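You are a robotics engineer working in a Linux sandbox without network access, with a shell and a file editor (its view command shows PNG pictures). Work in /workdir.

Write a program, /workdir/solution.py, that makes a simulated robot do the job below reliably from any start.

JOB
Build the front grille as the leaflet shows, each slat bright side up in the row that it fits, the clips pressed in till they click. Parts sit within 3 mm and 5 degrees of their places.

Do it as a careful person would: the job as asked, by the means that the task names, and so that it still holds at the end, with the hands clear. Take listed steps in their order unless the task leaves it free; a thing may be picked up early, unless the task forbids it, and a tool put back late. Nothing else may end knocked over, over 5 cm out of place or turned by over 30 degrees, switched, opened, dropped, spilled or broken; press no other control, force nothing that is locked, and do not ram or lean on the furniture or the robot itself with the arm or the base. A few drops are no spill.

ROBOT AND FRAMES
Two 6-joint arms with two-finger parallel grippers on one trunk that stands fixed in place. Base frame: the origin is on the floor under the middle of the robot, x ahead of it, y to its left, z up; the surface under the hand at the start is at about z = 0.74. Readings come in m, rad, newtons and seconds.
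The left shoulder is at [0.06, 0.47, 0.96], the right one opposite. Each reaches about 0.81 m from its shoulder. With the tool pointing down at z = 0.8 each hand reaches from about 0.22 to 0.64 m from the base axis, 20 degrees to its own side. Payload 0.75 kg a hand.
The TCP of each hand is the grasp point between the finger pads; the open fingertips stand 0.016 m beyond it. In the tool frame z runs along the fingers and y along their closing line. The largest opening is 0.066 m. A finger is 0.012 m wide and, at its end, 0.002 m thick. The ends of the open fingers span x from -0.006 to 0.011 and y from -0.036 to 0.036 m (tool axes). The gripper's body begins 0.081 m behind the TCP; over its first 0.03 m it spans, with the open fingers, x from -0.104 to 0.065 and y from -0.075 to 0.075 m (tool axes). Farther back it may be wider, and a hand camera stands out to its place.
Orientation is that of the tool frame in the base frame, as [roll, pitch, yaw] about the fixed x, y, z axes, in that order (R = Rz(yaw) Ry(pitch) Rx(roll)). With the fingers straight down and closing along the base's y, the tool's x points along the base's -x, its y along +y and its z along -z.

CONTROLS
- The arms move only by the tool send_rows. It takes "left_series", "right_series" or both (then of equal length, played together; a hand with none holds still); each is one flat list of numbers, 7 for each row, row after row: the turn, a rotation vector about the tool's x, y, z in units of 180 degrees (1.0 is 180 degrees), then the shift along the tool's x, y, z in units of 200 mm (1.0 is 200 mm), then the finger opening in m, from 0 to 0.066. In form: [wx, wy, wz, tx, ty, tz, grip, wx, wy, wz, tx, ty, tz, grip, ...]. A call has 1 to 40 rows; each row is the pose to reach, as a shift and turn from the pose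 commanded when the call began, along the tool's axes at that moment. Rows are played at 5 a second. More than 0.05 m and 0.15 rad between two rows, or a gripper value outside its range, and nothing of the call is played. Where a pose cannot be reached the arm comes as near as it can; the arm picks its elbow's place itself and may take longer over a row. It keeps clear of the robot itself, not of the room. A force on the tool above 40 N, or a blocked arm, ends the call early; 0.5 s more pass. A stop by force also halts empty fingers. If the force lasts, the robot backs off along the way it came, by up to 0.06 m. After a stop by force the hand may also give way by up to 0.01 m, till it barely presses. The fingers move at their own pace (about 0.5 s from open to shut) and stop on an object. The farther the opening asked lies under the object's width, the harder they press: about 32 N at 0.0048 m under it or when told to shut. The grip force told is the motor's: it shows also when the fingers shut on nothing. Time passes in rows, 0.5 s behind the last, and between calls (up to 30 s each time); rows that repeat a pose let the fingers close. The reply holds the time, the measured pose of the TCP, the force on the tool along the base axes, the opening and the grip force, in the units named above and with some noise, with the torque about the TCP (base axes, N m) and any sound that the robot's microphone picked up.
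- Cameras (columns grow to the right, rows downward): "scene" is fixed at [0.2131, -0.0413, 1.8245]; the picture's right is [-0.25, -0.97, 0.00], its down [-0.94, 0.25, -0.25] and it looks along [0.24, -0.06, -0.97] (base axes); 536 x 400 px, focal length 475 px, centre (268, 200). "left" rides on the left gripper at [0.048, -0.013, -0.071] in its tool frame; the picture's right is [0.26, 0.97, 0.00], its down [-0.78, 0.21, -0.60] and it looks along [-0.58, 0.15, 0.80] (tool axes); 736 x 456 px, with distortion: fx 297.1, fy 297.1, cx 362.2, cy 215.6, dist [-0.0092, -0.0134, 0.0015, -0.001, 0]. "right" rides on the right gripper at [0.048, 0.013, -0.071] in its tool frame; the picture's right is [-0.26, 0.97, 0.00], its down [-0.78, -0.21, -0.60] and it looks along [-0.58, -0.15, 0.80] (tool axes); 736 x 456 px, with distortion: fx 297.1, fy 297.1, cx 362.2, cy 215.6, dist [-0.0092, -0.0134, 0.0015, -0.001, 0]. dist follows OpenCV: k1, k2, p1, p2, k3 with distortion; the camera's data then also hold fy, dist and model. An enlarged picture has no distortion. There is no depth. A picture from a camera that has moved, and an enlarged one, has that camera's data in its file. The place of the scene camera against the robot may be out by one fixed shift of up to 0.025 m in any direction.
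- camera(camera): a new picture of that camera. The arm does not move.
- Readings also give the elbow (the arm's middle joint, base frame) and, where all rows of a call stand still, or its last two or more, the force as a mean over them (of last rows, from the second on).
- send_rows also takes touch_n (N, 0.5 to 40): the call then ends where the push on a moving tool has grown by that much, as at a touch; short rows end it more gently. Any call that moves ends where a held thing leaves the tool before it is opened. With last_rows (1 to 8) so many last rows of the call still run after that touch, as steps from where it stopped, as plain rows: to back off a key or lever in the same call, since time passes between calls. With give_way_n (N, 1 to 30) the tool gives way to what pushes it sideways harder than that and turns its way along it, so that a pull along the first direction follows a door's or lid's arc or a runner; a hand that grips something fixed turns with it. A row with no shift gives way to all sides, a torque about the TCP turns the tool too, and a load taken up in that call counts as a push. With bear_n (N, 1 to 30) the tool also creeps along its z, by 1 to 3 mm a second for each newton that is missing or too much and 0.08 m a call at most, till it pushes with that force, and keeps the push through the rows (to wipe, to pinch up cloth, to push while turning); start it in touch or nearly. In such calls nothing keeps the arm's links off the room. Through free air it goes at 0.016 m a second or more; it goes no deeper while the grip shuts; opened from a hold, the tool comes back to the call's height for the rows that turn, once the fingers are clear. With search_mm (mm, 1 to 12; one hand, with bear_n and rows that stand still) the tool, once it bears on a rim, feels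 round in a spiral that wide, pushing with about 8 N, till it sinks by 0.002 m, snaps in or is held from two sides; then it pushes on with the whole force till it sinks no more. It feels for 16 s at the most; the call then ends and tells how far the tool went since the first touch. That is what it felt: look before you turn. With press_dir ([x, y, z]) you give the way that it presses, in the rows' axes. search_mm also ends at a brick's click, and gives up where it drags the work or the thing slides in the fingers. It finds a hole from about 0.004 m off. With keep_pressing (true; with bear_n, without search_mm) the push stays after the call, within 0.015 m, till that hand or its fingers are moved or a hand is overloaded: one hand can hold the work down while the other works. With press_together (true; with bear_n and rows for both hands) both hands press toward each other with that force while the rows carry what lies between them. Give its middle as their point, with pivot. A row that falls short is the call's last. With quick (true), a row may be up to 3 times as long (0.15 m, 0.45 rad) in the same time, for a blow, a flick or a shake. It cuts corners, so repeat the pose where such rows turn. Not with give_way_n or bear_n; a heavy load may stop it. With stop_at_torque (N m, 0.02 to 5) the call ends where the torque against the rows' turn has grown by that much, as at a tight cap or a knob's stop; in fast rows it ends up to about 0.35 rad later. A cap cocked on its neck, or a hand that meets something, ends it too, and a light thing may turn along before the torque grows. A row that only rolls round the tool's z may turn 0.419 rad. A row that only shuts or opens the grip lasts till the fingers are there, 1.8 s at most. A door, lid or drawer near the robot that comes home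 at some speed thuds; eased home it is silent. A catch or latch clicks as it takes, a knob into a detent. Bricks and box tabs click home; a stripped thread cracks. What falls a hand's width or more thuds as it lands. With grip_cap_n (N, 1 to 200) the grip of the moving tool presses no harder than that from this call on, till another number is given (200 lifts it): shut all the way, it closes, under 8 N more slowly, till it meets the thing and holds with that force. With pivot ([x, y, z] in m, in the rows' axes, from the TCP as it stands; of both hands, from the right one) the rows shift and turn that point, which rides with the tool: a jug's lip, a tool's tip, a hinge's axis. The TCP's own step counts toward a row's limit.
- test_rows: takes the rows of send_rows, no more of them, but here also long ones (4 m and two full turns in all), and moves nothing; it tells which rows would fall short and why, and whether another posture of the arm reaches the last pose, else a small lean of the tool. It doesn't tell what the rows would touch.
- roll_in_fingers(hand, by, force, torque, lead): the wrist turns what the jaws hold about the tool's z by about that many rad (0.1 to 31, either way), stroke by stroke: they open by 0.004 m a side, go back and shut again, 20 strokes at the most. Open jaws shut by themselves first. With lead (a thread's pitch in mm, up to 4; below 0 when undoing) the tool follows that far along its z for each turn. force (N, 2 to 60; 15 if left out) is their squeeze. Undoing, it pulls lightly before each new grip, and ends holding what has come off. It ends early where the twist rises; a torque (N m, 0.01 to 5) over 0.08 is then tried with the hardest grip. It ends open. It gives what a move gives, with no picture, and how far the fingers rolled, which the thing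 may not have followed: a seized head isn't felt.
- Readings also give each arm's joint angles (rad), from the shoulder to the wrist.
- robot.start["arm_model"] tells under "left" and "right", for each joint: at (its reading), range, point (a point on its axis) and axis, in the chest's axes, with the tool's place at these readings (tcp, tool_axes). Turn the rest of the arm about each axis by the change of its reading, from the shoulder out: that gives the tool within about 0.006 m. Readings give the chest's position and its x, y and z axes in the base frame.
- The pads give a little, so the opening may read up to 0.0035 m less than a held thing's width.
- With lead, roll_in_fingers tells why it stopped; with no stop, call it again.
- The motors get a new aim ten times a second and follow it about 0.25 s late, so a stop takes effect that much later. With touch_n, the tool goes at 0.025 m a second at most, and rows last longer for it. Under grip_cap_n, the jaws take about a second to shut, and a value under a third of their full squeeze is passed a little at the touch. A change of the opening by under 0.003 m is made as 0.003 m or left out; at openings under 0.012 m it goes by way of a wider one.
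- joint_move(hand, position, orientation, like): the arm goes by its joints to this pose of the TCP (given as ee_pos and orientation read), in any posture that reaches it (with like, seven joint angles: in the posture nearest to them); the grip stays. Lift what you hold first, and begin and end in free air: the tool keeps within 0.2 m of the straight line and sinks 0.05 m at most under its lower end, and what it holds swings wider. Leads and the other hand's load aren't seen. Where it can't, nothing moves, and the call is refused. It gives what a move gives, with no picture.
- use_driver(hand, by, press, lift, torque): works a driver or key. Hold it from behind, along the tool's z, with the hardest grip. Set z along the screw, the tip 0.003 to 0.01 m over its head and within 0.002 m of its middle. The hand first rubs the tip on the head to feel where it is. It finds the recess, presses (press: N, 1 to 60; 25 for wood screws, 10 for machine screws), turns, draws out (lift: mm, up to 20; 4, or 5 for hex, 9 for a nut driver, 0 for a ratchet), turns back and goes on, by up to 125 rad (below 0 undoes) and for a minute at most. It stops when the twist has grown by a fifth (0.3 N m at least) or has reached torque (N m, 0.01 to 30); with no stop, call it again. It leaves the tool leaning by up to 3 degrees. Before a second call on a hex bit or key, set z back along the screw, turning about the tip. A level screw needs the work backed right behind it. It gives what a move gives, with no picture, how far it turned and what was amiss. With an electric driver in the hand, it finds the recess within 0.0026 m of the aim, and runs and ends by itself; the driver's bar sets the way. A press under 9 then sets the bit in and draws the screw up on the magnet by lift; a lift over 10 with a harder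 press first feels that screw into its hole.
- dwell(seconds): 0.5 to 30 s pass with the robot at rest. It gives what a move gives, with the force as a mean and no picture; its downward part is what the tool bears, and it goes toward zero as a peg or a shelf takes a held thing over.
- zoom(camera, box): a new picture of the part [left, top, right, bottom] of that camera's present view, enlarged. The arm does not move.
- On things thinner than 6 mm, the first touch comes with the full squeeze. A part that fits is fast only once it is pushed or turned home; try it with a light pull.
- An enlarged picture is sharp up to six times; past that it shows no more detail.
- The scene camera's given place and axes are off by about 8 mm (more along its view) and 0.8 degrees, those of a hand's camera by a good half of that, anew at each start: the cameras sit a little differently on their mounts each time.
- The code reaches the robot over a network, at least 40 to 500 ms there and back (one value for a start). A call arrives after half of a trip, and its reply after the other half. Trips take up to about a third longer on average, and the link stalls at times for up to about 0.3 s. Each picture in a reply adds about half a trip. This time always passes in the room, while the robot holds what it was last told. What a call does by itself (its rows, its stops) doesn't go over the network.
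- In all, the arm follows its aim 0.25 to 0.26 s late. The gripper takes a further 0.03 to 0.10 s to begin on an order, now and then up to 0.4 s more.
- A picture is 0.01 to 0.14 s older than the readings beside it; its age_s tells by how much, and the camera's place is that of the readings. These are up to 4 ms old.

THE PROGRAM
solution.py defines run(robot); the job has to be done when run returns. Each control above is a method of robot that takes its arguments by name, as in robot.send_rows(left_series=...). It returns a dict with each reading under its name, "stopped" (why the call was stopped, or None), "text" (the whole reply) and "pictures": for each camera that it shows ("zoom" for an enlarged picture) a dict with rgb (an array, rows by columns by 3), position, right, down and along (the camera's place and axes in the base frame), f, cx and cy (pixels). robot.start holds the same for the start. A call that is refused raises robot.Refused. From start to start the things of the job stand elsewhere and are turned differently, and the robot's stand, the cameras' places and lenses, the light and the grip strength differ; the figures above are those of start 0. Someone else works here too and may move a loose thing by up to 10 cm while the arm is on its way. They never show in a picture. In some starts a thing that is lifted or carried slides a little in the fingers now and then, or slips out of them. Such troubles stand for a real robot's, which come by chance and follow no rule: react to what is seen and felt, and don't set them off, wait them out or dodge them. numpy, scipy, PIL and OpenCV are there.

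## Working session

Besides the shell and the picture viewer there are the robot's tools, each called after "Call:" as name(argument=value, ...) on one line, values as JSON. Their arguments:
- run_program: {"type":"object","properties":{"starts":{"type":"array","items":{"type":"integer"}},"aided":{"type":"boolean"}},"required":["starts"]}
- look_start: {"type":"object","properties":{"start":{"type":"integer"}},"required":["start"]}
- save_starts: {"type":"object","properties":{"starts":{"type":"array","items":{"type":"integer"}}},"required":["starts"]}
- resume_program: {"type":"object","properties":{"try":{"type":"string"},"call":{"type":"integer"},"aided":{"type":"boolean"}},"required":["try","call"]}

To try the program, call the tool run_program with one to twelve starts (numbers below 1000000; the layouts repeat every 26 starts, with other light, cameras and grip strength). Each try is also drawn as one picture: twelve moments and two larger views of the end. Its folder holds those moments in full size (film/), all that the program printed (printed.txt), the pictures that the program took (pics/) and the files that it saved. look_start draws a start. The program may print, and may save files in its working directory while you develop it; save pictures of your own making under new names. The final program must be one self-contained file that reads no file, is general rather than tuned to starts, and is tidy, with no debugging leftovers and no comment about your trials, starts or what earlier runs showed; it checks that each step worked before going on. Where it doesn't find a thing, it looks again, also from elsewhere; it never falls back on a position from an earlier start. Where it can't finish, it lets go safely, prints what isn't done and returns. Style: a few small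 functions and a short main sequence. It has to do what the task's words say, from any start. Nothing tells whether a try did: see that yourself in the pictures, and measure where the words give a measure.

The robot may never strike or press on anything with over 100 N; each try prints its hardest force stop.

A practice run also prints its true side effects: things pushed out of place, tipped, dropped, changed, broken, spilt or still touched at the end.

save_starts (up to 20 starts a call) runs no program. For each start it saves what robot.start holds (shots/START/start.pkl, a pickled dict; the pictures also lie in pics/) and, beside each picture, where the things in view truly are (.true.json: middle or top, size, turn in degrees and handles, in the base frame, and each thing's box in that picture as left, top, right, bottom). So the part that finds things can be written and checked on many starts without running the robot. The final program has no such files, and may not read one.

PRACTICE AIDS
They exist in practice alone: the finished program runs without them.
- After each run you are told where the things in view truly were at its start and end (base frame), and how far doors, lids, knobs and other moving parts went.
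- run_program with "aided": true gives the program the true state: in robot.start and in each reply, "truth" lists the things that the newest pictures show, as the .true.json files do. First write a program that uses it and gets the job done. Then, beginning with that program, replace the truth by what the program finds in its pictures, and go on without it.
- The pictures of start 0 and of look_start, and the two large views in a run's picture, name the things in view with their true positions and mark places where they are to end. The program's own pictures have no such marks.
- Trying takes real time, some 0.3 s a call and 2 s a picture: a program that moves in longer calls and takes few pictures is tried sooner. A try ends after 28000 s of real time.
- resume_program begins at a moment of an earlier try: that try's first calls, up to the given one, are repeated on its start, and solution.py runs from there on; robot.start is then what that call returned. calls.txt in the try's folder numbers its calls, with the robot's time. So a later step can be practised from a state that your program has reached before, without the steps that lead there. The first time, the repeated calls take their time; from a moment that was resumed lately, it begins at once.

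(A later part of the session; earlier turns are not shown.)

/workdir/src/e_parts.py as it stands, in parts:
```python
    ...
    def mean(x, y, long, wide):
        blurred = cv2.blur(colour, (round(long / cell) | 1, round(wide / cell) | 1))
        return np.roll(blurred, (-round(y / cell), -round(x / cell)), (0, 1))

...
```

View /workdir/tmp/m.png

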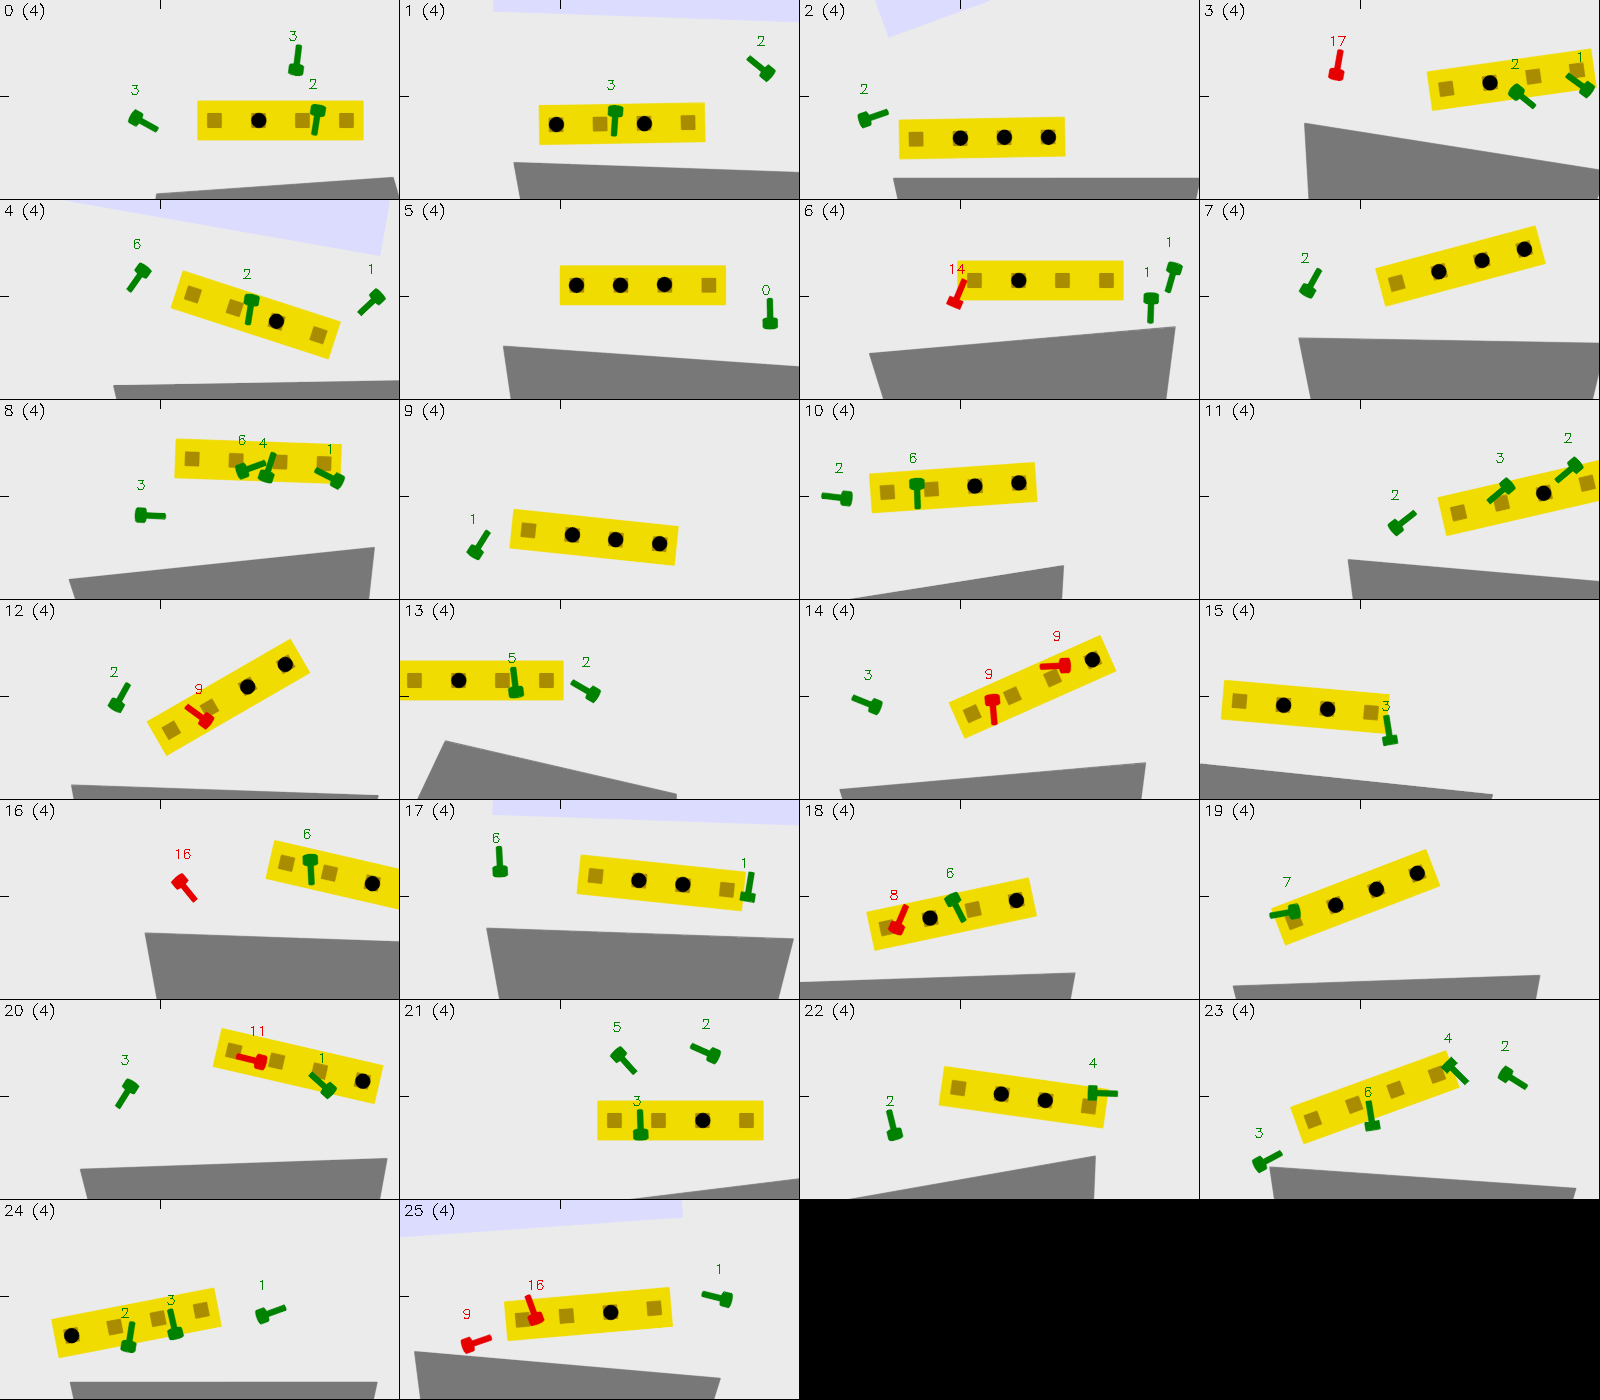

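```bash
cd /workdir && grep -h " press " runs/03[3-7]_start*/log.txt | tr -d '[],' | python3 -c "
import sys,numpy as np
v=np.array([l.split()[2:] for l in sys.stdin],float); print(len(v),'clicks',v[:,-1].sum()); print(v[v[:,-1]==0]); print('z',np.percentile(v[:,3],[0,10,50,90,100]),'F',np.percentile(np.linalg.norm(v[:,4:7],axis=1),[0,10,50,90,100]).round(),'depth',np.percentile(v[:,0],[0,50,100]))"
cat > dev/m20.py <<'E'
import glob,numpy as np
seq=[]
for f in sorted(glob.glob('/workdir/runs/03[67]_start*/log.txt')):
    cur=[]
    for l in open(f):
        w=l.replace('[',' ').replace(']',' ').split()
        if len(w)<2: continue
        if w[1]=='miss': cur.append(np.array(w[2:5],float))
        elif w[1]!='settle' and cur: seq.append(cur); cur=[]
for k in range(3):
    v=np.array([s[k] for s in seq if len(s)>k]); n=np.linalg.norm(v,axis=1); print(k,len(v),np.percentile(n,[10,25,50,75,90]).round(1),v[n<8].mean(axis=0).round(1),v[n<8].std(axis=0).round(1))
E
python3 dev/m20.py; grep -h " low " runs/03[5-7]_start*/log.txt | awk 'NF>17 || $3>10 {print $3}' | sort -n | tr '\n' ' '
```

```text
90 clicks 81.0
[[ 10.   -0.6  -0.5  -9.1  -2.9  -2.3   2.9   0. ]
 [ 10.   -0.2   0.5  -8.2   1.3   1.5   0.8   0. ]
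 [ 10.    1.   -0.2  -8.2   0.6   0.1   2.5   0. ]
 [ 10.   -0.    0.4  -8.1  -2.1   0.4   3.7   0. ]
 [ 10.   -0.6   0.7 -10.1  -2.4   1.2   2.8   0. ]
 [ 10.    0.7  -1.3  -8.2   0.9  -0.1   2.    0. ]
 [ 10.   -0.2  -1.4  -8.7   0.3   1.    2.5   0. ]
 [  6.   -0.   -0.6  -6.1   1.5   0.    1.9   0. ]
 [ 10.    0.1  -1.1  -8.2  -0.1   0.8   2.6   0. ]]
z [-10.1   -1.51  -0.4    0.9    1.7 ] F [ 2. 10. 21. 28. 38.] depth [ 6. 14. 26.]
0 97 [0.9 1.1 1.7 2.1 3.3] [ 0.1 -0.  -0.5] [0.9 1.  1.2]
1 24 [0.9 1.8 2.4 2.8 3.6] [-0.  -0.3 -0.5] [1.3 1.1 1.8]
2 16 [1.2 1.3 1.8 2.4 5. ] [ 0.1  0.5 -0.6] [0.9 1.1 1.9]
-1.6 -0.8 -0.8 -0.6 -0.6 -0.5 -0.5 -0.5 -0.5 -0.4 -0.4 -0.4 -0.4 -0.3 -0.3 -0.3 -0.3 -0.3 -0.3 -0.3 -0.3 -0.3 -0.3 -0.3 -0.2 -0.2 -0.2 -0.2 -0.2 -0.1 -0.1 -0.0 -0.0 -0.0 0.0 0.0 0.0 0.0 0.0 0.1 0.1 0.1 0.1 0.1 0.1 0.1 0.1 0.1 0.2 0.2 0.3 0.3 0.3 0.3 0.4 0.5 0.5 0.5 0.6 1.0 1.4 1.8 2.0 2.4 2.7 2.9 6.0 11.4 25.2 25.6 25.8 26.2 27.2 27.3 28.5 
```

```bash
cd /workdir && ls src dev && wc -l src/* && cat mk.sh && cat src/c_arm.py
```

```text
dev:
aims.py
base0.py
c1.py
c2.py
c3.py
c4.py
c5.py
c6.py
c7.py
cal.pkl
cal2.pkl
cal3.pkl
cam0.py
d32.pkl
e1.py
e2.py
e3.py
e4.py
e5.py
e6.py
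e7.py
e8.py
e9.py
ed.py
fing0.py
h1.py
h2.py
hard0.pkl
hard1.pkl
kin0.py
kin1.py
kin2.py
lat0.py
lg.sh
lib.py
loc0.py
m1.py
m10.py
m11.py
m12.py
m13.py
m14.py
m15.py
m16.py
m17.py
m18.py
m19.py
m2.py
m20.py
m3.py
m4.py
m5.py
m6.py
m7.py
m8.py
m9.py
mkres.py
p1.py
p2.py
p3.py
p4.py
p5.py
p6.py
q1.py
q10.py
q11.py
q2.py
q3.py
q4.py
q5.py
q6.py
q7.py
q8.py
q9.py
r1.py
r2.py
r3.py
r4.py
r5.py
real.py
s0.py
s1.py
s10.py
s2.py
s3.py
s4.py
s5.py
s6.py
s7.py
s8.py
s9.py
sm.py
t1.py
t2.py
t3.py
u.py
v1.py
v2.py

src:
a_geometry.py
b_view.py
c_arm.py
d_calibrate.py
e_parts.py
f_bench.py
g_plan.py
h_hands.py
i_job.py
x_clips.py
x_dev.py
x_full.py
x_hand.py
x_jam.py
x_look.py
x_noise.py
x_rep.py
x_res.py
x_scene.py
x_side.py
x_slat.py
x_sur.py
x_survey.py
x_wig.py
   126 src/a_geometry.py
   175 src/b_view.py
   187 src/c_arm.py
   173 src/d_calibrate.py
   194 src/e_parts.py
   215 src/f_bench.py
   144 src/g_plan.py
   172 src/h_hands.py
   193 src/i_job.py
    20 src/x_clips.py
    32 src/x_dev.py
     8 src/x_full.py
    12 src/x_hand.py
    17 src/x_jam.py
    15 src/x_look.py
    50 src/x_noise.py
    24 src/x_rep.py
    21 src/x_res.py
    11 src/x_scene.py
     8 src/x_side.py
    52 src/x_slat.py
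    69 src/x_sur.py
    34 src/x_survey.py
    14 src/x_wig.py
  1966 total
#!/bin/bash
cd /workdir/src; cat [a-w]_*.py x_dev.py x_$1.py > ../solution.py; python3 -c "import ast;ast.parse(open('../solution.py').read())"
# ---------------------------------------------------------------- arms

UPPER_ARM, FOREARM, HAND = np.array([0.05955, 0, 0.3]), 0.3, 0.199744
LOW = np.array([-2.0, -1.7, 0.5, -2.9, 0.25, -2.95])
HIGH = np.array([2.0, 1.2, 2.3, 2.9, 1.9, 2.95])
LEEWAY = np.array([0.1, 0.015, 0.25, 0.08, 0.1, 0.06])
DOWN = turned(Y, 180)
OPEN, SHUT = 0.066, 0.003
FINGER = np.array([[15.7, -1.5, 8.3, 2.2], [-10, -10.7, 13.5, 13.3],
                   [-30, -18, 22, 24], [-74, -33, 34, 31]]) / 1000
FINGER_SIDE = np.array([[-1.5, 15.7], [8.3, 15.7], [17.3, -30], [7.8, -30], [2.1, -1.6], [-8.4, -30], [-18.9, -30]]) / 1000


def finger_solids(width):
    """Each finger as convex pieces between its cross-sections (z, x from, x to, thickness)."""
    rings = [[[x, width / 2 + y, z] for x in (near, far) for y in (0, thick)] for z, near, far, thick in FINGER]
    return [np.array(a + b) * [1, side, 1] for a, b in zip(rings, rings[1:]) for side in (1, -1)]


def forward(shoulder, q):
    T = pose(shoulder, q[0] * Z) @ pose(turn=q[1] * Y) @ pose(UPPER_ARM, (q[2] - np.pi / 2) * Y)
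    T = T @ pose(FOREARM * X, q[3] * X) @ pose(turn=q[4] * Y) @ pose(turn=q[5] * X)
    return T @ pose(HAND * X, np.pi / 2 * Y)


def inverse(shoulder, T):
    """Joint angles with the elbow up and the wrist bent down; None if out of reach."""
    x, y, z = T[:3, 3] - HAND * T[:3, 2] - shoulder
    upper, span, kink = norm(UPPER_ARM), norm([x, y, z]), np.arctan2(UPPER_ARM[0], UPPER_ARM[2])
    if not 0.1 < span < upper + FOREARM - 1e-5:
        return None
    lift = np.arccos((upper ** 2 + span ** 2 - FOREARM ** 2) / (2 * upper * span))
    bend = np.arccos((upper ** 2 + FOREARM ** 2 - span ** 2) / (2 * upper * FOREARM))
    q = [np.arctan2(y, x), np.arctan2(np.hypot(x, y), z) - lift - kink, np.pi - bend + kink]
    M = pose(turn=(np.pi / 2 - q[1] - q[2]) * Y) @ pose(turn=-q[0] * Z) @ T
    wrist = [np.arctan2(M[1, 2], -M[2, 2]), np.arccos(M[0, 2]), np.arctan2(M[0, 1], -M[0, 0])]
    return np.array(q + wrist)


class Arm:
    """One arm. Poses are true ones; joint angles are those that the motors read."""

    def __init__(self, robot, side):
        self.robot, self.side = robot, side
        self.shoulder = np.array([0.06, 0.47 if side == "left" else -0.47, 0.96])
        self.base, self.offsets, self.tip = np.eye(4), np.zeros(6), np.eye(4)
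        self.clicks = 0
        self.take(robot.start)
        self.given_mount = inv(self.read) @ camera_pose(robot.start["pictures"][side])
        self.mount = self.given_mount
        self.grip, self.load, self.grasp = OPEN, None, None
        self.way, self.error = np.zeros(6), np.zeros(6)
        self.parked = np.array([1.5 * np.sign(self.shoulder[1]), 0.3, 1.2, 0, 1.5, 0])
        self.aim, self.goal, self.lost = None, self.q, True

    def take(self, reply):
        self.reply = reply
        turn = Rotation.from_euler("xyz", reply[self.side + "_orientation"]).as_rotvec()
        self.read = pose(reply[self.side + "_ee_pos"], turn)
        self.q = inverse(self.shoulder, self.read)
        self.width = reply[self.side + "_grip_width"]
        self.clicks += "snap" in str(reply.get("heard"))

    def tool(self, q=None):
        return self.base @ forward(self.shoulder, (self.q if q is None else q) + self.offsets) @ self.tip

    def solve(self, T, leeway=0):
        q = inverse(self.shoulder, inv(self.base) @ T @ inv(self.tip))
        if q is None:
            return None
        q = q - self.offsets
        return q if (q > LOW - leeway).all() and (q < HIGH + leeway).all() else None

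    def command(self, q):
        """The pose to command so that sag and friction leave the joints at q."""
        reach = norm((forward(self.shoulder, q)[:3, 3] - self.shoulder)[:2])
        sag = np.array([0, 0.038, 0.019, 0, 0.004, 0]) * reach
        friction = np.array([0.005, 0.026 * reach, 0.007, 0.002, 0.003, 0.004])
        return forward(self.shoulder, q - sag + friction * self.way - self.error)

    def jump(self, q):
        """Goes to q by the joints, which also makes the commanded pose known."""
        self.way, self.error = np.zeros(6), np.zeros(6)
        aim, mirror = self.command(q), -1 if self.side == "left" else 1
        self.take(self.robot.joint_move(
            hand=self.side, position=aim[:3, 3].tolist(),
            orientation=Rotation.from_matrix(aim[:3, :3]).as_euler("xyz").tolist(),
            like=(np.insert(q, 2, 0) * [mirror, 1, 1, 1, mirror, 1, mirror]).tolist()))
        self.aim, self.goal, self.lost = aim, q, False

    def send(self, aims, **options):
        """Plays commanded poses; tells whether all of them were played."""
        rows, last = [], self.aim
        for aim in aims:
            step = step_to(last, aim)
            count = int(max(norm(step[:3]) / 0.048, norm(step[3:]) / 0.145)) + 1
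            rows += [stepped(last, step * (k + 1) / count) for k in range(count)]
            last = aim
        for first in range(0, len(rows), 40):
            moves = [inv(self.aim) @ row for row in rows[first:first + 40]]
            series = [[*turn_of(move) / np.pi, *move[:3, 3] / 0.2, self.grip] for move in moves]
            self.take(self.robot.send_rows(**{self.side + "_series": np.ravel(series).tolist()},
                                           **options))
            self.aim = self.aim @ moves[-1]
            if self.reply["stopped"]:
                self.aim, self.goal, self.lost = self.read, self.q, True
                return False
        return True

    def follow(self, path, rest=None, **options):
        aims = []
        for q in path:
            self.way = np.clip(self.way + (q - self.goal) / 0.002, -1, 1)
            self.goal = q
            aims.append(self.command(q))
        if rest is not None:
            aims.append(aims[-1])
            self.way = rest
        return self.send(aims + [self.command(self.goal)], **options)

    def swing(self, a, b, pace=0.04):
        """Rows of joint angles from a to b that start and end gently."""
        probes = [self.tool(a + (b - a) * t) for t in np.linspace(0, 1, 9)]
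        steps = np.array([step_to(A, B) for A, B in zip(probes, probes[1:])])
        size = np.maximum(norm(steps[:, :3], axis=1), 0.3 * norm(steps[:, 3:], axis=1)).max()
        count = int(8 * size / pace) + 1
        shares = np.cumsum([0.5] + [1] * (count - 1) + [0.5]) / count
        return [a + (b - a) * share for share in shares]

    def line(self, B, pace):
        """Rows of joint angles for a straight move."""
        A = self.tool(self.goal)
        step = step_to(A, B)
        count = int(max(norm(step[:3]), 0.2 * norm(step[3:])) / pace) + 1
        path = [self.solve(stepped(A, step * (k + 1) / count), LEEWAY) for k in range(count)]
        if any(q is None for q in path):
            raise Trouble("a straight move is out of reach")
        return path

    def slide(self, T, pace=0.006):
        return self.follow(self.line(T, pace))

    def settle(self, T, onward):
        """Comes to rest at T with each joint's friction taken up toward the pose onward."""
        q, beyond = self.solve(T, LEEWAY), self.solve(onward, LEEWAY)
        if q is None or beyond is None:
            raise Trouble("a pose is out of reach")
        run_up = np.sign(beyond - q) * [0.010, 0.016, 0.012, 0.012, 0.012, 0.016]
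        for count in (1, 2, 3):
            self.follow([q - run_up * share for share in (1, 1, 0.7, 0.4, 0.15, 0)], np.clip((beyond - q) / 0.008, -1, 1))
            self.error = self.error + (self.q - q) / count
        LOG('settle', mm(step_to(self.tool(), T)))

    def close_in(self, target, way):
        """Comes to target() by a smooth move along way, anew if it ends a little off; returns how far off it is."""
        shift = np.zeros(3)
        for _ in range(3):
            self.slide(pose(shift - way) @ target())
            self.settle(pose(shift - way) @ target(), pose(shift) @ target())
            self.slide(pose(shift) @ target(), 0.005)
            miss = step_to(self.tool(), target())[:3]
            LOG('miss', mm(miss))
            if self.lost or not 0.002 < norm(miss) < 0.008:
                break
            shift += np.clip(0.6 * miss, -0.0015, 0.0015)
        return np.inf if self.lost else norm(miss)

    def rest(self):
        self.send([self.aim] * 2)

    def set_grip(self, width, **options):
        self.grip = width
        return self.send([self.aim] * 2, **options)

    def look(self, window=None):
        if window is None:
            picture = self.robot.camera(camera=self.side)["pictures"][self.side]
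        else:
            picture = self.robot.zoom(camera=self.side, box=list(window))["pictures"]["zoom"]
        view = View(picture, self.tool() @ self.mount)
        view.q, view.width = self.q, self.width
        return view

    def unfingered(self, view):
        return view.without(view.T @ inv(self.mount), finger_solids(view.width), 5)
```

```bash
cd /workdir && cat src/g_plan.py src/h_hands.py
```

```text
# ---------------------------------------------------------------- planning grasps

TIP = np.array([0.0034, 0, 0.0157])
Grasp = collections.namedtuple("Grasp", "pose spot width cost")
Hold = collections.namedtuple("Hold", "arm grasp tool opening cost")


class Part:
    """A kind of part: its body, its grasps, and the turns after which it looks the same."""

    def __init__(self, solids, spins, entry=0.0, sway=(0, 0)):
        self.body, self.grasps = Body(solids), []
        self.twins = [turned(Z, spin) for spin in spins]
        self.entry, self.sway, self.is_clip = entry, sway, solids is CLIP_SOLIDS

    def add_grasps(self, spot, width, beyond, leans, cost):
        """Grasps that close along the spot's y axis, the fingertips reaching beyond it."""
        for lean in sorted({*leans, *np.negative(leans)}):
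            self.grasps.append(Grasp(spot @ turned(Y, lean) @ DOWN @ pose(beyond * Z - TIP), spot[:3, 3], width, cost))


def slat_part(length):
    part = Part([box([-length / 2, -0.005, -0.008], [length / 2, 0.005, 0.008])], (0, 180), 0.016, (0.004, 0.002))
    for x in (0, 0.035, -0.035, 0.07, -0.07):
        part.add_grasps(pose(x * X), 0.01, 0.005, (0, 12, 24, 33), 900 * x * x)
        for roll, width, beyond in ((90, 0.016, 0.0028), (-90, 0.016, 0.0028), (180, 0.01, 0.005)):
            part.add_grasps(pose(x * X) @ turned(X, roll), width, beyond, (0, 12, 24), 900 * x * x)
    return part


def surround_part():
    part = Part(SURROUND_SOLIDS, (0,), 0.007, (0.0025, 0.002))
    for x, y, spin in itertools.product((0, 0.035, -0.035), (0.085, -0.085), (0, 180)):
        part.add_grasps(pose([x, y, 0.0095]) @ turned(Z, spin), 0.02, 0.0025, (0, 12, 24, 33), 4000 * x * x)
    return part


def clip_part():
    part = Part(CLIP_SOLIDS, range(0, 360, 15), 0.028, (0.0014, 0.0014))
    for lean in (0, 12, 24, 33):
        part.add_grasps(pose((0.002 + 0.004 * np.sin(np.radians(lean))) * Z), 0.017, 0, [lean], 0)
    part.add_grasps(pose(0.005 * Z), 0.017, 0.004, (42, 53, 65, 77, 90, 103, 113, 122), 1)
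    part.add_grasps(pose(0.005 * Z), 0.017, 0.0015, (53, 65, 77, 90, 103), 8)
    part.add_grasps(pose(-0.013 * Z), 0.0066, 0.0045, (77, 90, 103, 113, 122, 140, 160, 180), 0)
    part.add_grasps(pose(-0.019 * Z), 0.0066, 0.003, (45, 60, 68, 90, 103, 113, 122), 3)
    part.add_grasps(pose(0.005 * Z) @ turned(X, 90), 0.0098, -0.004, [0], 1)
    part.add_grasps(pose(-0.009 * Z) @ turned(X, 90), 0.038, 0.0025, [0], 4)
    return part


def shut_fingertips():
    """A spot to be touched with shut fingertips, as a part."""
    part = Part(CLIP_SOLIDS, range(0, 360, 15))
    part.add_grasps(np.eye(4), 0, 0, (0, 12, 24, 33), 0)
    for roll in (15, -15, 30, -30):
        part.add_grasps(turned(X, roll), 0, 0, (0, 24), 2)
    return part


def tightness(least_gap):
    return (max(0, 0.004 - least_gap) / 0.0015) ** 2


def holds(arms, part, T, things, spares, skews=(0 * Z,), held=None):
    """The best way for each arm to have each grasp on a part that lies at T.

    A hand that comes down turned by one of the skews turns the part as it shuts; a wide one may jam.
    With held, that grasp alone counts, and the joints may come closer to their limits.
    """
    found, leeway = [], LEEWAY / 2 if held else 0
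    for arm, grasp in itertools.product(arms, [held] if held else part.grasps):
        options, wide = [], grasp.width > 0.015
        for twin, skew in itertools.product(part.twins, skews):
            spot = apply(T @ twin, grasp.spot)
            tool = pose(spot, skew) @ pose(-spot) @ T @ twin @ grasp.pose
            ends = [arm.solve(raised(tool, height), leeway) if tool[2, 2] < -0.55 else None for height in (-0.005, LIFT)]
            if all(q is not None for q in ends):
                strain = 8 * (1 + tool[2, 2]) + 5 * max(0, 0.9 - ends[1][2]) + 0.1 * ends[0][5] ** 2
                awry = 10 * norm(skew) + 10 * (wide and skew.any())
                options.append((grasp.cost + strain + awry, tool, grasp.width + norm(skew) * (0.006 if wide else 0.014)))
        best = Hold(arm, grasp, None, None, 40)
        for cost, tool, width in sorted(options, key=lambda option: option[0]):
            for spare in spares:
                extra, opening = 400 * (spares[0] - spare), round(width + spare, 3)
                if cost + extra < best.cost:
                    least = gaps([(hand_body(opening), tool)], things + [(TABLE_TOP, pose(-0.002 * Z))]).min()
                    best = min(best, Hold(arm, grasp, tool, opening, cost + extra + tightness(least)), key=lambda h: h.cost)
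        if best.tool is not None:
            found.append(best)
    return found


def meeting(bench, part, giver, taker):
    """Where one hand can pass the part to the other: the cost, and the poses of both hands."""
    a, options = giver.grasp.pose, []
    for twin in part.twins:
        b = twin @ taker.grasp.pose
        if -0.75 < a[:3, 2] @ b[:3, 2] < 0.6:
            options.append((2 * abs(a[:3, 1] @ b[:3, 1]), b))
    best = 20, None
    for cost, b in sorted(options, key=lambda option: option[0]):
        if cost >= best[0]:
            break
        cost += tightness(gap(hand_body(round(giver.grasp.width + 0.008, 3)), a,
                              hand_body(round(taker.grasp.width + 0.012, 3)), b) - 0.001)
        leftward = unit(b[:3, 2] - a[:3, 2]) * np.sign(giver.arm.shoulder[1])
        middle, up = pose((a[:3, 3] + b[:3, 3]) / 2), -unit(a[:3, 2] + b[:3, 2])
        middle[:3, :3] = np.c_[np.cross(leftward, up), leftward, up]
        for pitch, roll, x, y in itertools.product((-15, -45), (0, 20, -20), (0.42, 0.48), (0, 0.08, -0.08)):
            T = pose([x, y, TABLE + 0.18]) @ turned(Y, pitch) @ turned(X, roll) @ inv(middle)
            tools = [(arm, T @ tool @ pose(-back * Z)) for arm, tool in ((giver.arm, a), (taker.arm, b)) for back in (0, 0.06)]
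            if cost < best[0] and all(arm.solve(tool) is not None for arm, tool in tools):
                if gaps([(part.body, T)] + [(hand_body(0.03), tool) for _, tool in tools], bench.walls()).min() > 0.02:
                    best = cost, (T @ a, T @ b)
    return best


def plan(bench, part, takes, puts):
    """The cheapest chain of holds from a take, by way of hand-overs, to a put; empty if there is none."""
    def offer(cost, chain):
        put = ends.get((chain[-1].arm, id(chain[-1].grasp)))
        heapq.heappush(queue, (cost + min(put.cost if put else np.inf, 8 + least), next(order), cost, chain))

    ends = {(put.arm, id(put.grasp)): put for put in sorted(puts, key=lambda put: -put.cost)}
    least, queue, order, reached = min((put.cost for put in puts), default=np.inf), [], itertools.count(), set()
    for take in takes:
        offer(take.cost, [take])
    while queue and queue[0][0] < 70:
        total, _, cost, chain = heapq.heappop(queue)
        key = chain[-1].arm, id(chain[-1].grasp)
        if key in reached:
            continue
        if chain[-1].tool is None:
            extra, tools = meeting(bench, part, *chain[-2:])
            if tools:
                offer(cost + extra, chain[:-1] + [chain[-1]._replace(tool=tools)])
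        elif key in ends and cost + ends[key].cost <= total:
            LOG('plan', round(total, 1), *['%s %s %d c%.1f %s;' % (h.arm.side[0], mm(apply(h.grasp.pose, TIP)), np.degrees(np.arccos(-h.grasp.pose[2, 2])), h.cost, h.opening) for h in chain + [ends[key]]])
            return chain + [ends[key]]
        else:
            reached.add(key)
            for grasp in part.grasps:
                offer(cost + 8 + grasp.cost, chain + [Hold(bench.other(key[0]), grasp, None, None, 0)])
    return []
# ---------------------------------------------------------------- handling parts

def close_on(arm, part, tool, grasp, slack=0.004):
    """Shuts the fingers for a grasp meant for the pose tool; the pads centre the part, the rest stays."""
    arm.set_grip(0)
    held = inv(grasp.pose)
    shift = step_to(held, inv(arm.tool()) @ tool @ held)
    LOG('closed', arm.side, mm(arm.width), mm(grasp.width), mm(shift))
    if arm.width < SHUT or abs(arm.width - grasp.width) > slack:
        arm.set_grip(min(OPEN, max(arm.width, grasp.width) + 0.008))
        return False
    arm.load, arm.grasp = part, grasp._replace(pose=inv(stepped(held, shift * [1, 0, 1, 0, 1, 0])))
    return True


def let_go(arm):
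    arm.load = None
    arm.set_grip(max(arm.width, arm.grasp.width) + 0.009)


def check_grip(arm):
    if arm.width < SHUT:
        arm.load = None
        raise Trouble("the part slipped out of the fingers")


def lifts_stand(bench, arm):
    """Whether the hand's camera sees the clip stand elsewhere than in its place on the table."""
    if "stand" not in bench.things:
        return False
    view = arm.look().without(bench.things["stand"][1], STAND_SOLIDS, 10)
    yellow = cv2.erode(np.uint8((yellowness(view) > 0.55) & (view.light > 30)), np.ones((3, 3)))
    LOG('stand', round(100 * yellow.mean(), 2))
    return yellow.mean() > 0.012


def approach(bench, arm, tool):
    """Brings the empty hand, open, to where its camera sees what the pose tool is meant for."""
    q = arm.solve(raised(tool, 0.04) @ pose(-0.05 * Z), LEEWAY / 2)
    return bench.look_from(arm, arm.solve(raised(tool, LIFT), LEEWAY) if q is None else q)


def pick(bench, part, T, take):
    arm, tool = take.arm, take.tool
    OUT.setdefault('confirm', []).append((len(arm.robot.log) + 3, part.body.solids, T, T))
    if not shows(approach(bench, arm, tool), T, part.body.solids[:1] if part.is_clip else part.body.solids):
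        raise Trouble("the part is no longer where it was seen")
    OUT['confirm'][-1] = (len(arm.robot.log), part.body.solids, T, T)
    arm.set_grip(take.opening)
    miss = arm.close_in(lambda: tool, -0.028 * Z)
    held = miss < 0.007 and close_on(arm, part, tool, take.grasp, 0.03 if part.is_clip else 0.004)
    arm.slide(raised(tool, LIFT), 0.008)
    if not held:
        raise Trouble("the fingers did not get hold of the part")
    check_grip(arm)
    if part.is_clip and lifts_stand(bench, arm):
        arm.slide(tool, 0.005)
        let_go(arm)
        arm.slide(raised(tool, LIFT), 0.008)
        raise Trouble("the stand came up with the clip")
    return arm


def inspect_clip(bench, arm):
    """Makes known how the clip lies in the fingers."""
    if not -0.002 < arm.width - arm.grasp.width < 0:
        raise Trouble("the clip is askew in the fingers")
    for view in itertools.islice(bench.side_views(arm), 3):
        check_grip(arm)
        OUT.setdefault('side', []).append((len(arm.robot.log), arm.tool(), arm.width, inv(arm.grasp.pose)))
        held = measure_held(view, arm.tool(), inv(arm.grasp.pose))
        if held is not None:
            arm.grasp = arm.grasp._replace(pose=inv(held))
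            return
    raise Trouble("the clip is not to be seen in the fingers")


def hand_over(bench, giver, hold):
    def target():
        giver.take(taker.reply)
        return giver.tool() @ inv(giving) @ taking

    part, taker, (giving, taking) = giver.load, hold.arm, hold.tool
    bench.park(taker)
    bench.travel(giver, giver.solve(giving))
    giver.rest()
    check_grip(giver)
    taker.set_grip(hold.grasp.width + 0.012)
    bench.travel(taker, taker.solve(target() @ pose(-0.06 * Z), LEEWAY))
    held = taker.close_in(target, 0.022 * taking[:3, 2]) < 0.004 and close_on(taker, part, target(), hold.grasp)
    leaver = giver if held else taker
    if held:
        let_go(giver)
    leaver.slide(leaver.tool(leaver.goal) @ pose(-0.05 * Z), 0.008)
    bench.park(leaver)
    if not held:
        raise Trouble("the other hand did not get hold of the part")
    return taker


def lower(arm, tool):
    """Lowers the held part, swaying it past the edges, till it is blocked; returns what is missing."""
    part, trace = arm.load, []
    corners = itertools.cycle(rectangle(*part.sway) @ (tool @ inv(arm.grasp.pose))[:3, :2].T)
    missing = step_to(tool, arm.tool())[:3]
    for height in np.arange(part.entry + 0.001, -0.006, -0.002):
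        lag = missing[2] - height
        sway = (missing[2] > part.entry / 4) * (lag > 0.0045 if part.is_clip else np.clip(lag / 0.006, 1, 1.5))
        arm.slide(pose(sway * next(corners) + height * Z) @ tool, 0.003)
        check_grip(arm)
        missing = step_to(tool, arm.tool())[:3]
        trace.append('%.1f,%.1f,%.1f' % tuple(mm(missing @ OUT['frame'][:3, :3] - part.is_clip * height * Z)))
        if missing[2] - height > (0.012 if not part.is_clip else 0.009 if missing[2] > part.entry / 4 else 0.004):
            break
    LOG('low', mm(missing[2]), *trace)
    return missing


def insert(bench, arm, tool):
    """Lowers the held part into its place and lets go, unless it is a clip that misses its hole."""
    bench.travel(arm, arm.solve(raised(tool, LIFT), LEEWAY))
    check_grip(arm)
    arm.settle(raised(tool, arm.load.entry + 0.006), tool)
    missing = lower(arm, tool)
    if not arm.load.is_clip or missing[2] < 0.014 and norm(missing[:2]) < 0.006:
        arm.slide(raised(tool, max(0, missing[2] - 0.003)))
        let_go(arm)
    arm.slide(raised(tool, LIFT), 0.008)


def set_down(bench, arm):
    """Lays what the hand holds, as flat as it can, on a bare spot of the table."""
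    def lowered(tool):
        return raised(tool, TABLE + 0.001 - min(apply(T, body.points)[:, 2].min() for body, T in carried(arm, tool)))

    things = [*bench.things.values(), (Body(bench.grille), bench.frame), (PLATFORM, np.eye(4))]
    taken, held = cv2.dilate(greyness(bench.scene), np.ones((25, 25))), inv(arm.grasp.pose)
    spots = grid([0.36, -0.64], [0.62, 0.66], 0, 0.04).reshape(-1, 3)
    flat = min((lowered(DOWN @ turned(Y, lean)) for lean in range(-39, 40, 3)),
               key=lambda tool: apply(tool @ held, arm.load.body.middle)[2] + 0.01 * tool[2, 2])
    for spot in spots[np.argsort(norm(spots - [0.46, 0.6 * arm.shoulder[1], 0], axis=1))]:
        for yaw in range(0, 360, 30):
            tool = pose(spot) @ turned(Z, yaw) @ flat
            above = arm.solve(raised(tool, LIFT))
            under = bench.scene.sample(taken, bench.scene.project(apply(tool @ held, arm.load.body.points))[None])
            if above is not None and arm.solve(tool) is not None and under.max() < 0.5 \
                    and gaps(carried(arm, tool), things).min() > 0.03:
                bench.travel(arm, above)
                arm.slide(tool, 0.008)
                let_go(arm)
                arm.slide(raised(tool, LIFT), 0.008)
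                return
    raise Trouble("there is no bare spot to lay the part on")


def press(bench, T):
    """Presses the head of the clip at T with shut fingertips; tells whether it clicked."""
    hold = min(holds(bench.arms, shut_fingertips(), raised(T, 0.01), [], [0]), key=lambda hold: hold.cost)
    arm, tool = hold.arm, hold.tool
    bench.park(bench.other(arm))
    bench.travel(arm, arm.solve(raised(tool, LIFT)))
    arm.set_grip(0)
    arm.settle(raised(tool, 0.022), tool)
    clicks = arm.clicks
    for depth in np.arange(0.002, 0.06, 0.004):
        arm.slide(raised(tool, -depth), 0.004)
        sunk, force = tool[2, 3] - arm.tool()[2, 3], arm.reply[arm.side + "_wrist_force"]
        if arm.clicks > clicks or arm.lost or norm(force) > 37 or sunk > 0.006:
            break
    LOG('press', mm(depth), mm(step_to(tool, arm.tool())[:3]), force, arm.clicks - clicks)
    arm.slide(raised(tool, LIFT), 0.008)
    return arm.clicks > clicks
```

```bash
cd /workdir && cat src/i_job.py src/x_dev.py src/x_full.py src/x_clips.py
```

```text
# ---------------------------------------------------------------- the job

TRIES = 6
DECK = 0.024
TAPS = np.insert([[0, 0], [0, 0], *circle(0.0022, 5), *circle(0.004, 7)], 2, 0, axis=1)
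HOLES = [[0.1517, 0.085], [-0.1517, 0.085], [0.1143, -0.085], [-0.1143, -0.085]]


def move_part(bench, part, T, things, targets, chance):
    """Takes the part at T to whichever target is the easiest; returns that target's index."""
    def puts(arms, held=None):
        return [put for target in targets for put in holds(arms, part, target, fixed + things[:1], [0.009], held=held)]

    fixed = [*bench.things.values(), (PLATFORM, np.eye(4))]
    lying = part.is_clip and abs(T[2, 2]) < 0.9
    skews = [0.25 * (yaw * Z + tilt * T[:3, 1]) for yaw in range(-3, 4) for tilt in (-1, 0, 1)] if lying else [0 * Z]
    takes = [take._replace(cost=take.cost + chance()) for take in holds(bench.arms, part, T, fixed + things, [0.012, 0.007], skews)]
    if not takes:
        raise Trouble("the part lies where no hand can take it")
    ends = puts(bench.arms)
    arm = pick(bench, part, T, (plan(bench, part, takes, ends) or sorted(takes, key=lambda take: take.cost))[0])
    taps = iter(TAPS)
    for _ in TAPS:
        if part.is_clip:
            inspect_clip(bench, arm)
        chain = plan(bench, part, [Hold(arm, arm.grasp, arm.tool(), None, 0)], ends + puts([arm], arm.grasp))
        if not chain:
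            break
        if len(chain) > 2:
            arm = hand_over(bench, arm, chain[1])
            continue
        insert(bench, arm, pose(next(taps)) @ chain[1].tool)
        if not arm.load:
            return np.argmin([norm((target - chain[1].tool)[:3, 3]) for target in targets])
    raise Trouble("the part does not get into its place")


def slat_guesses(bench, length):
    for view in bench.sightings():
        score, surround = spot_surround(view)
        view = view.without(surround, SURROUND_SOLIDS, 6) if score > 0.45 else view
        yield from (T for T, _ in sorted(spot_slats(view), key=lambda slat: abs(slat[1] - length)))


def find_slat(bench, length):
    """The pose and length of the slat of this length, and the other slats near it."""
    for guess in slat_guesses(bench, length):
        views = bench.look_across(guess, 0.25, SLAT_GAZES)
        if not views:
            continue
        bars = spot_slats(views[0].without(bench.frame, bench.grille, 1), guess[:2, 3] + [[-0.25], [0.25]])
        near = [T for T, _ in bars if abs(apply(inv(guess), T[:3, 3])[1]) < 0.06]
        if not any(abs(apply(inv(guess), T[:3, 3])[1]) < 0.015 for T in near):
            near.append(guess)
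        slats = [measure_slat(views, T) or (raised(T, -0.004), 0.3) for T in near]
        for T, found in slats:
            if found == length:
                return T, length, [(slat_part(other).body, S) for S, other in slats if norm((S - T)[:3, 3]) > 0.008]
    raise Trouble("the slat is nowhere to be seen")


def slat_seat(bench, row):
    return bench.frame @ pose([0, 0.054 - 0.027 * row, 0.016])


def fit_slat(bench, row, chance):
    """Sets the slat into its row; one of another length that lies there is taken out instead."""
    T, length, neighbours = bench.stray or find_slat(bench, SLAT_LENGTHS[row])
    floor = Body([prism(FRAME_OUTLINE, 0, 0.008)]), bench.frame
    seats = [slat_seat(bench, row)] if length == SLAT_LENGTHS[row] else []
    move_part(bench, slat_part(length), T, [floor] + neighbours, seats, chance)


def slat_sits(bench, row):
    """Whether the right slat lies in this row, bright side up and with both ends down."""
    views = bench.look_across(slat_seat(bench, row), 0.27, SLAT_GAZES)
    bench.measure_frame(views)
    seat, ends = slat_seat(bench, row), np.outer([-0.15, 0.15], X) + 0.007 * Z
    T, length = measure_slat(views, raised(seat, 0.012)) or (None, None)
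    LOG('SEATED', length and mm(step_to(np.eye(4), inv(seat) @ T)))
    bench.stray = length and (T, length, [])
    return length == SLAT_LENGTHS[row] and norm(apply(T, ends) - apply(seat, ends), axis=1).max() < 0.006


def measure_surround(bench, guess, on_frame):
    """The surround's pose near the guess; None if it is not there."""
    views = bench.look_across(guess, 0.27, WIDE_GAZES)
    if views:
        T, share = fit_outline(guess, views, surround_edges, lambda view: -view.light if on_frame else view.warmth,
                               [0.01, 0.01, 0.004, 0.02, 0.02, 0.05], (14, 6, 3, 3))
        LOG('surround', round(share, 2), mm(step_to(guess, T)))
        return T if share > 0.55 else None


def find_surround(bench):
    if bench.stray is not None:
        return bench.stray
    for view in bench.sightings():
        score, guess = spot_surround(view)
        T = measure_surround(bench, guess, False) if score > 0.3 else None
        if T is not None:
            return T
    raise Trouble("the surround is nowhere to be seen")


def fit_surround(bench, chance):
    T = find_surround(bench)
    deck = Body([prism(FRAME_OUTLINE, 0, DECK)]), bench.frame
    move_part(bench, surround_part(), T, [deck], [raised(bench.frame, DECK)], chance)


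def surround_sits(bench):
    """Whether the surround lies flat on the deck; if so, the frame's place is taken from it."""
    T = bench.stray = measure_surround(bench, raised(bench.frame, DECK), True)
    if T is None:
        return False
    frame = pose([*T[:2, 3], TABLE], yaw_of(T) * Z)
    heights = apply(T, prism(SURROUND_OUTER, 0, 0))[:, 2] - TABLE - DECK
    LOG('SEATED', mm(heights[:4]))
    if heights.max() < 0.0035:
        bench.frame, bench.stray = frame, None
    return bench.stray is None


def find_clips(bench):
    """The poses of a loose clip and of its neighbours."""
    for view in bench.sightings():
        for place in sorted(spot_clips(view), key=lambda place: place[0] < 0.33):
            views = bench.look_around(np.r_[place[:2], TABLE + 0.015])
            clips = views and measure_clips([view.without(bench.frame, bench.grille, 1) for view in views], place)
            if clips:
                bench.measure_stand(views)
                return clips
    raise Trouble("no clip is to be seen")


def fit_clip(bench, holes, chance):
    """Sets a clip into one of the open holes and presses it till it clicks."""
    part, clips = clip_part(), sorted(find_clips(bench), key=lambda T: T[2, 2] < 0.99)
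    if clips[0][2, 2] > 0.99 and abs(clips[0][2, 3] - TABLE - 0.0335) < 0.003:
        clips[0][2, 3] = TABLE + 0.034
    seats = [pose([*hole, DECK + SURROUND_HEIGHT + 0.002]) for hole in holes]
    grille = Body([prism(FRAME_OUTLINE, 0, 0.029), prism(SURROUND_OUTER, 0, 0.036)]), bench.frame
    clicks = sum(arm.clicks for arm in bench.arms)
    index = move_part(bench, part, clips[0], [grille] + [(part.body, T) for T in clips[1:]],
                      [bench.frame @ seat for seat in seats], chance)
    for count in range(4):
        if sum(arm.clicks for arm in bench.arms) > clicks:
            del holes[index]
            return
        if count < 3 and (count == 0 or surround_sits(bench)):
            press(bench, bench.frame @ seats[index])
    raise Trouble("the clip does not click")


def free_hands(bench):
    """Lays down whatever the hands still hold."""
    for arm in bench.arms:
        arm.rest()
        if arm.load and arm.width > SHUT:
            set_down(bench, arm)
        arm.load = None


def attempt(bench, name, work, done):
    """Repeats a step, with more and more chance in its plan, till it is seen to be done."""
    rng = np.random.default_rng(0)
    bench.earlier = bench.stray = None
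    for count in range(TRIES):
        try:
            LOG('=====', name, count)
            work(lambda: rng.uniform(0, 3 * count))
        except Trouble as trouble:
            LOG('TROUBLE', trouble)
            free_hands(bench)
        if done():
            return
    raise Trouble(f"{name} is not in place")


def build(robot):
    bench = Bench(robot)
    bench.set_up()
    SAVE(bench)
    for row in range(5):
        attempt(bench, f"slat {row + 1}", lambda chance: fit_slat(bench, row, chance), lambda: slat_sits(bench, row))
    attempt(bench, "the surround", lambda chance: fit_surround(bench, chance), lambda: surround_sits(bench))
    bench.grille += [prism(SURROUND_OUTER, 0, 0.04)] + [prism(circle(0.009) + hole, 0, 0.051) for hole in HOLES]
    holes = list(HOLES)
    for count in range(1, 5):
        attempt(bench, f"clip {count}", lambda chance: fit_clip(bench, holes, chance),
                lambda: len(holes) == 4 - count and surround_sits(bench))
    bench.park(*bench.arms)
import pickle
np.set_printoptions(precision=4, suppress=True, linewidth=200)
class Tap:
    def __init__(s, robot): s.robot, s.start, s.log = robot, robot.start, []; s.Refused = robot.Refused; s.truth = robot.start.get('truth'); _tap[:] = [s]; globals()['_log_file'] = 'log.txt'
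    def __getattr__(s, name):
        def call(**kw):
            r = getattr(s.robot, name)(**kw)
            s.log.append((name, kw, {k: v for k, v in r.items() if k != 'pictures'})); s.pictures = r.get('pictures')
            if r.get('stopped'): LOG('STOP', name, r['stopped'])
            if r.get('truth'): s.truth = r['truth']
            return r
        return call
def tool(p, yaw=0, lean=0, leandir=0):
    a = np.radians(leandir)
    return pose(p, np.radians(lean) * np.array([np.sin(a), -np.cos(a), 0])) @ turned(Z, yaw) @ DOWN
def park(arm):
    s = np.sign(arm.shoulder[1]); return np.array([s * 1.07, -0.1, 1.6, 0, 1.5, 0])
def slim(v):
    d = dict(v.__dict__); d.pop('rgb'); d.pop('light'); d.pop('warmth'); return d
LOGS = []
def LOG(*a):
    LOGS.append(' '.join(str(x) for x in a))
    if _log_file: open(_log_file, 'a').write('%s %s\n' % (len(_tap[0].log) if _tap else '', LOGS[-1]))
_log_file = None; _tap = []
def mm(x): return (np.asarray(x) * 1000).round(1)
OUT = {}
def SAVE(b): OUT['cal'] = {a.side: dict(base=a.base, offsets=a.offsets, mount=a.mount, tip=a.tip) for a in b.arms}; OUT['frame'] = b.frame; OUT['scene'] = b.scene_pose; OUT['given'] = {a.side: a.given_mount for a in b.arms}; OUT['shape'] = b.robot.start['pictures']['scene']['rgb'].shape
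def truth(b, name):
    return [t for t in b.robot.truth or [] if name in t['name']]
def PEEK(arm):
    arm.look(); n = 'clip' if arm.load.body.radius < 0.05 else 'surround' if len(arm.load.twins) == 1 else 'grille slat'
    OUT.setdefault('peeks', []).append((len(arm.robot.log), arm.side, arm.tool(), arm.held, n, arm.robot.truth))
def run(robot):
    robot = Tap(robot)
    try: build(robot)
    except Trouble as t: print('NOT DONE', t)
    except Exception:
        import traceback; t = traceback.format_exc(); LOG(t); print(t[-250:])
    finally:
        OUT['log'] = robot.log; pickle.dump(OUT, open('out.pkl', 'wb'))
def build(robot):
    bench = Bench(robot)
    bench.set_up()
    SAVE(bench)
    attempt(bench, "the surround", lambda chance: fit_surround(bench, chance), lambda: surround_sits(bench))
    bench.grille += [prism(SURROUND_OUTER, 0, 0.04)] + [prism(circle(0.009) + hole, 0, 0.051) for hole in HOLES]
    holes = list(HOLES)
    for count in range(1, 5):
        attempt(bench, f"clip {count}", lambda chance: fit_clip(bench, holes, chance),
                lambda: len(holes) == 4 - count and surround_sits(bench))
    bench.park(*bench.arms)
TRIES = 4
def run(robot):
    robot = Tap(robot)
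    try: build(robot)
    except Trouble as t: print('NOT DONE', t)
    except Exception:
        import traceback; t = traceback.format_exc(); LOG(t); print(t[-250:])
    finally:
        OUT['log'] = robot.log; pickle.dump(OUT, open('out.pkl', 'wb'))
```

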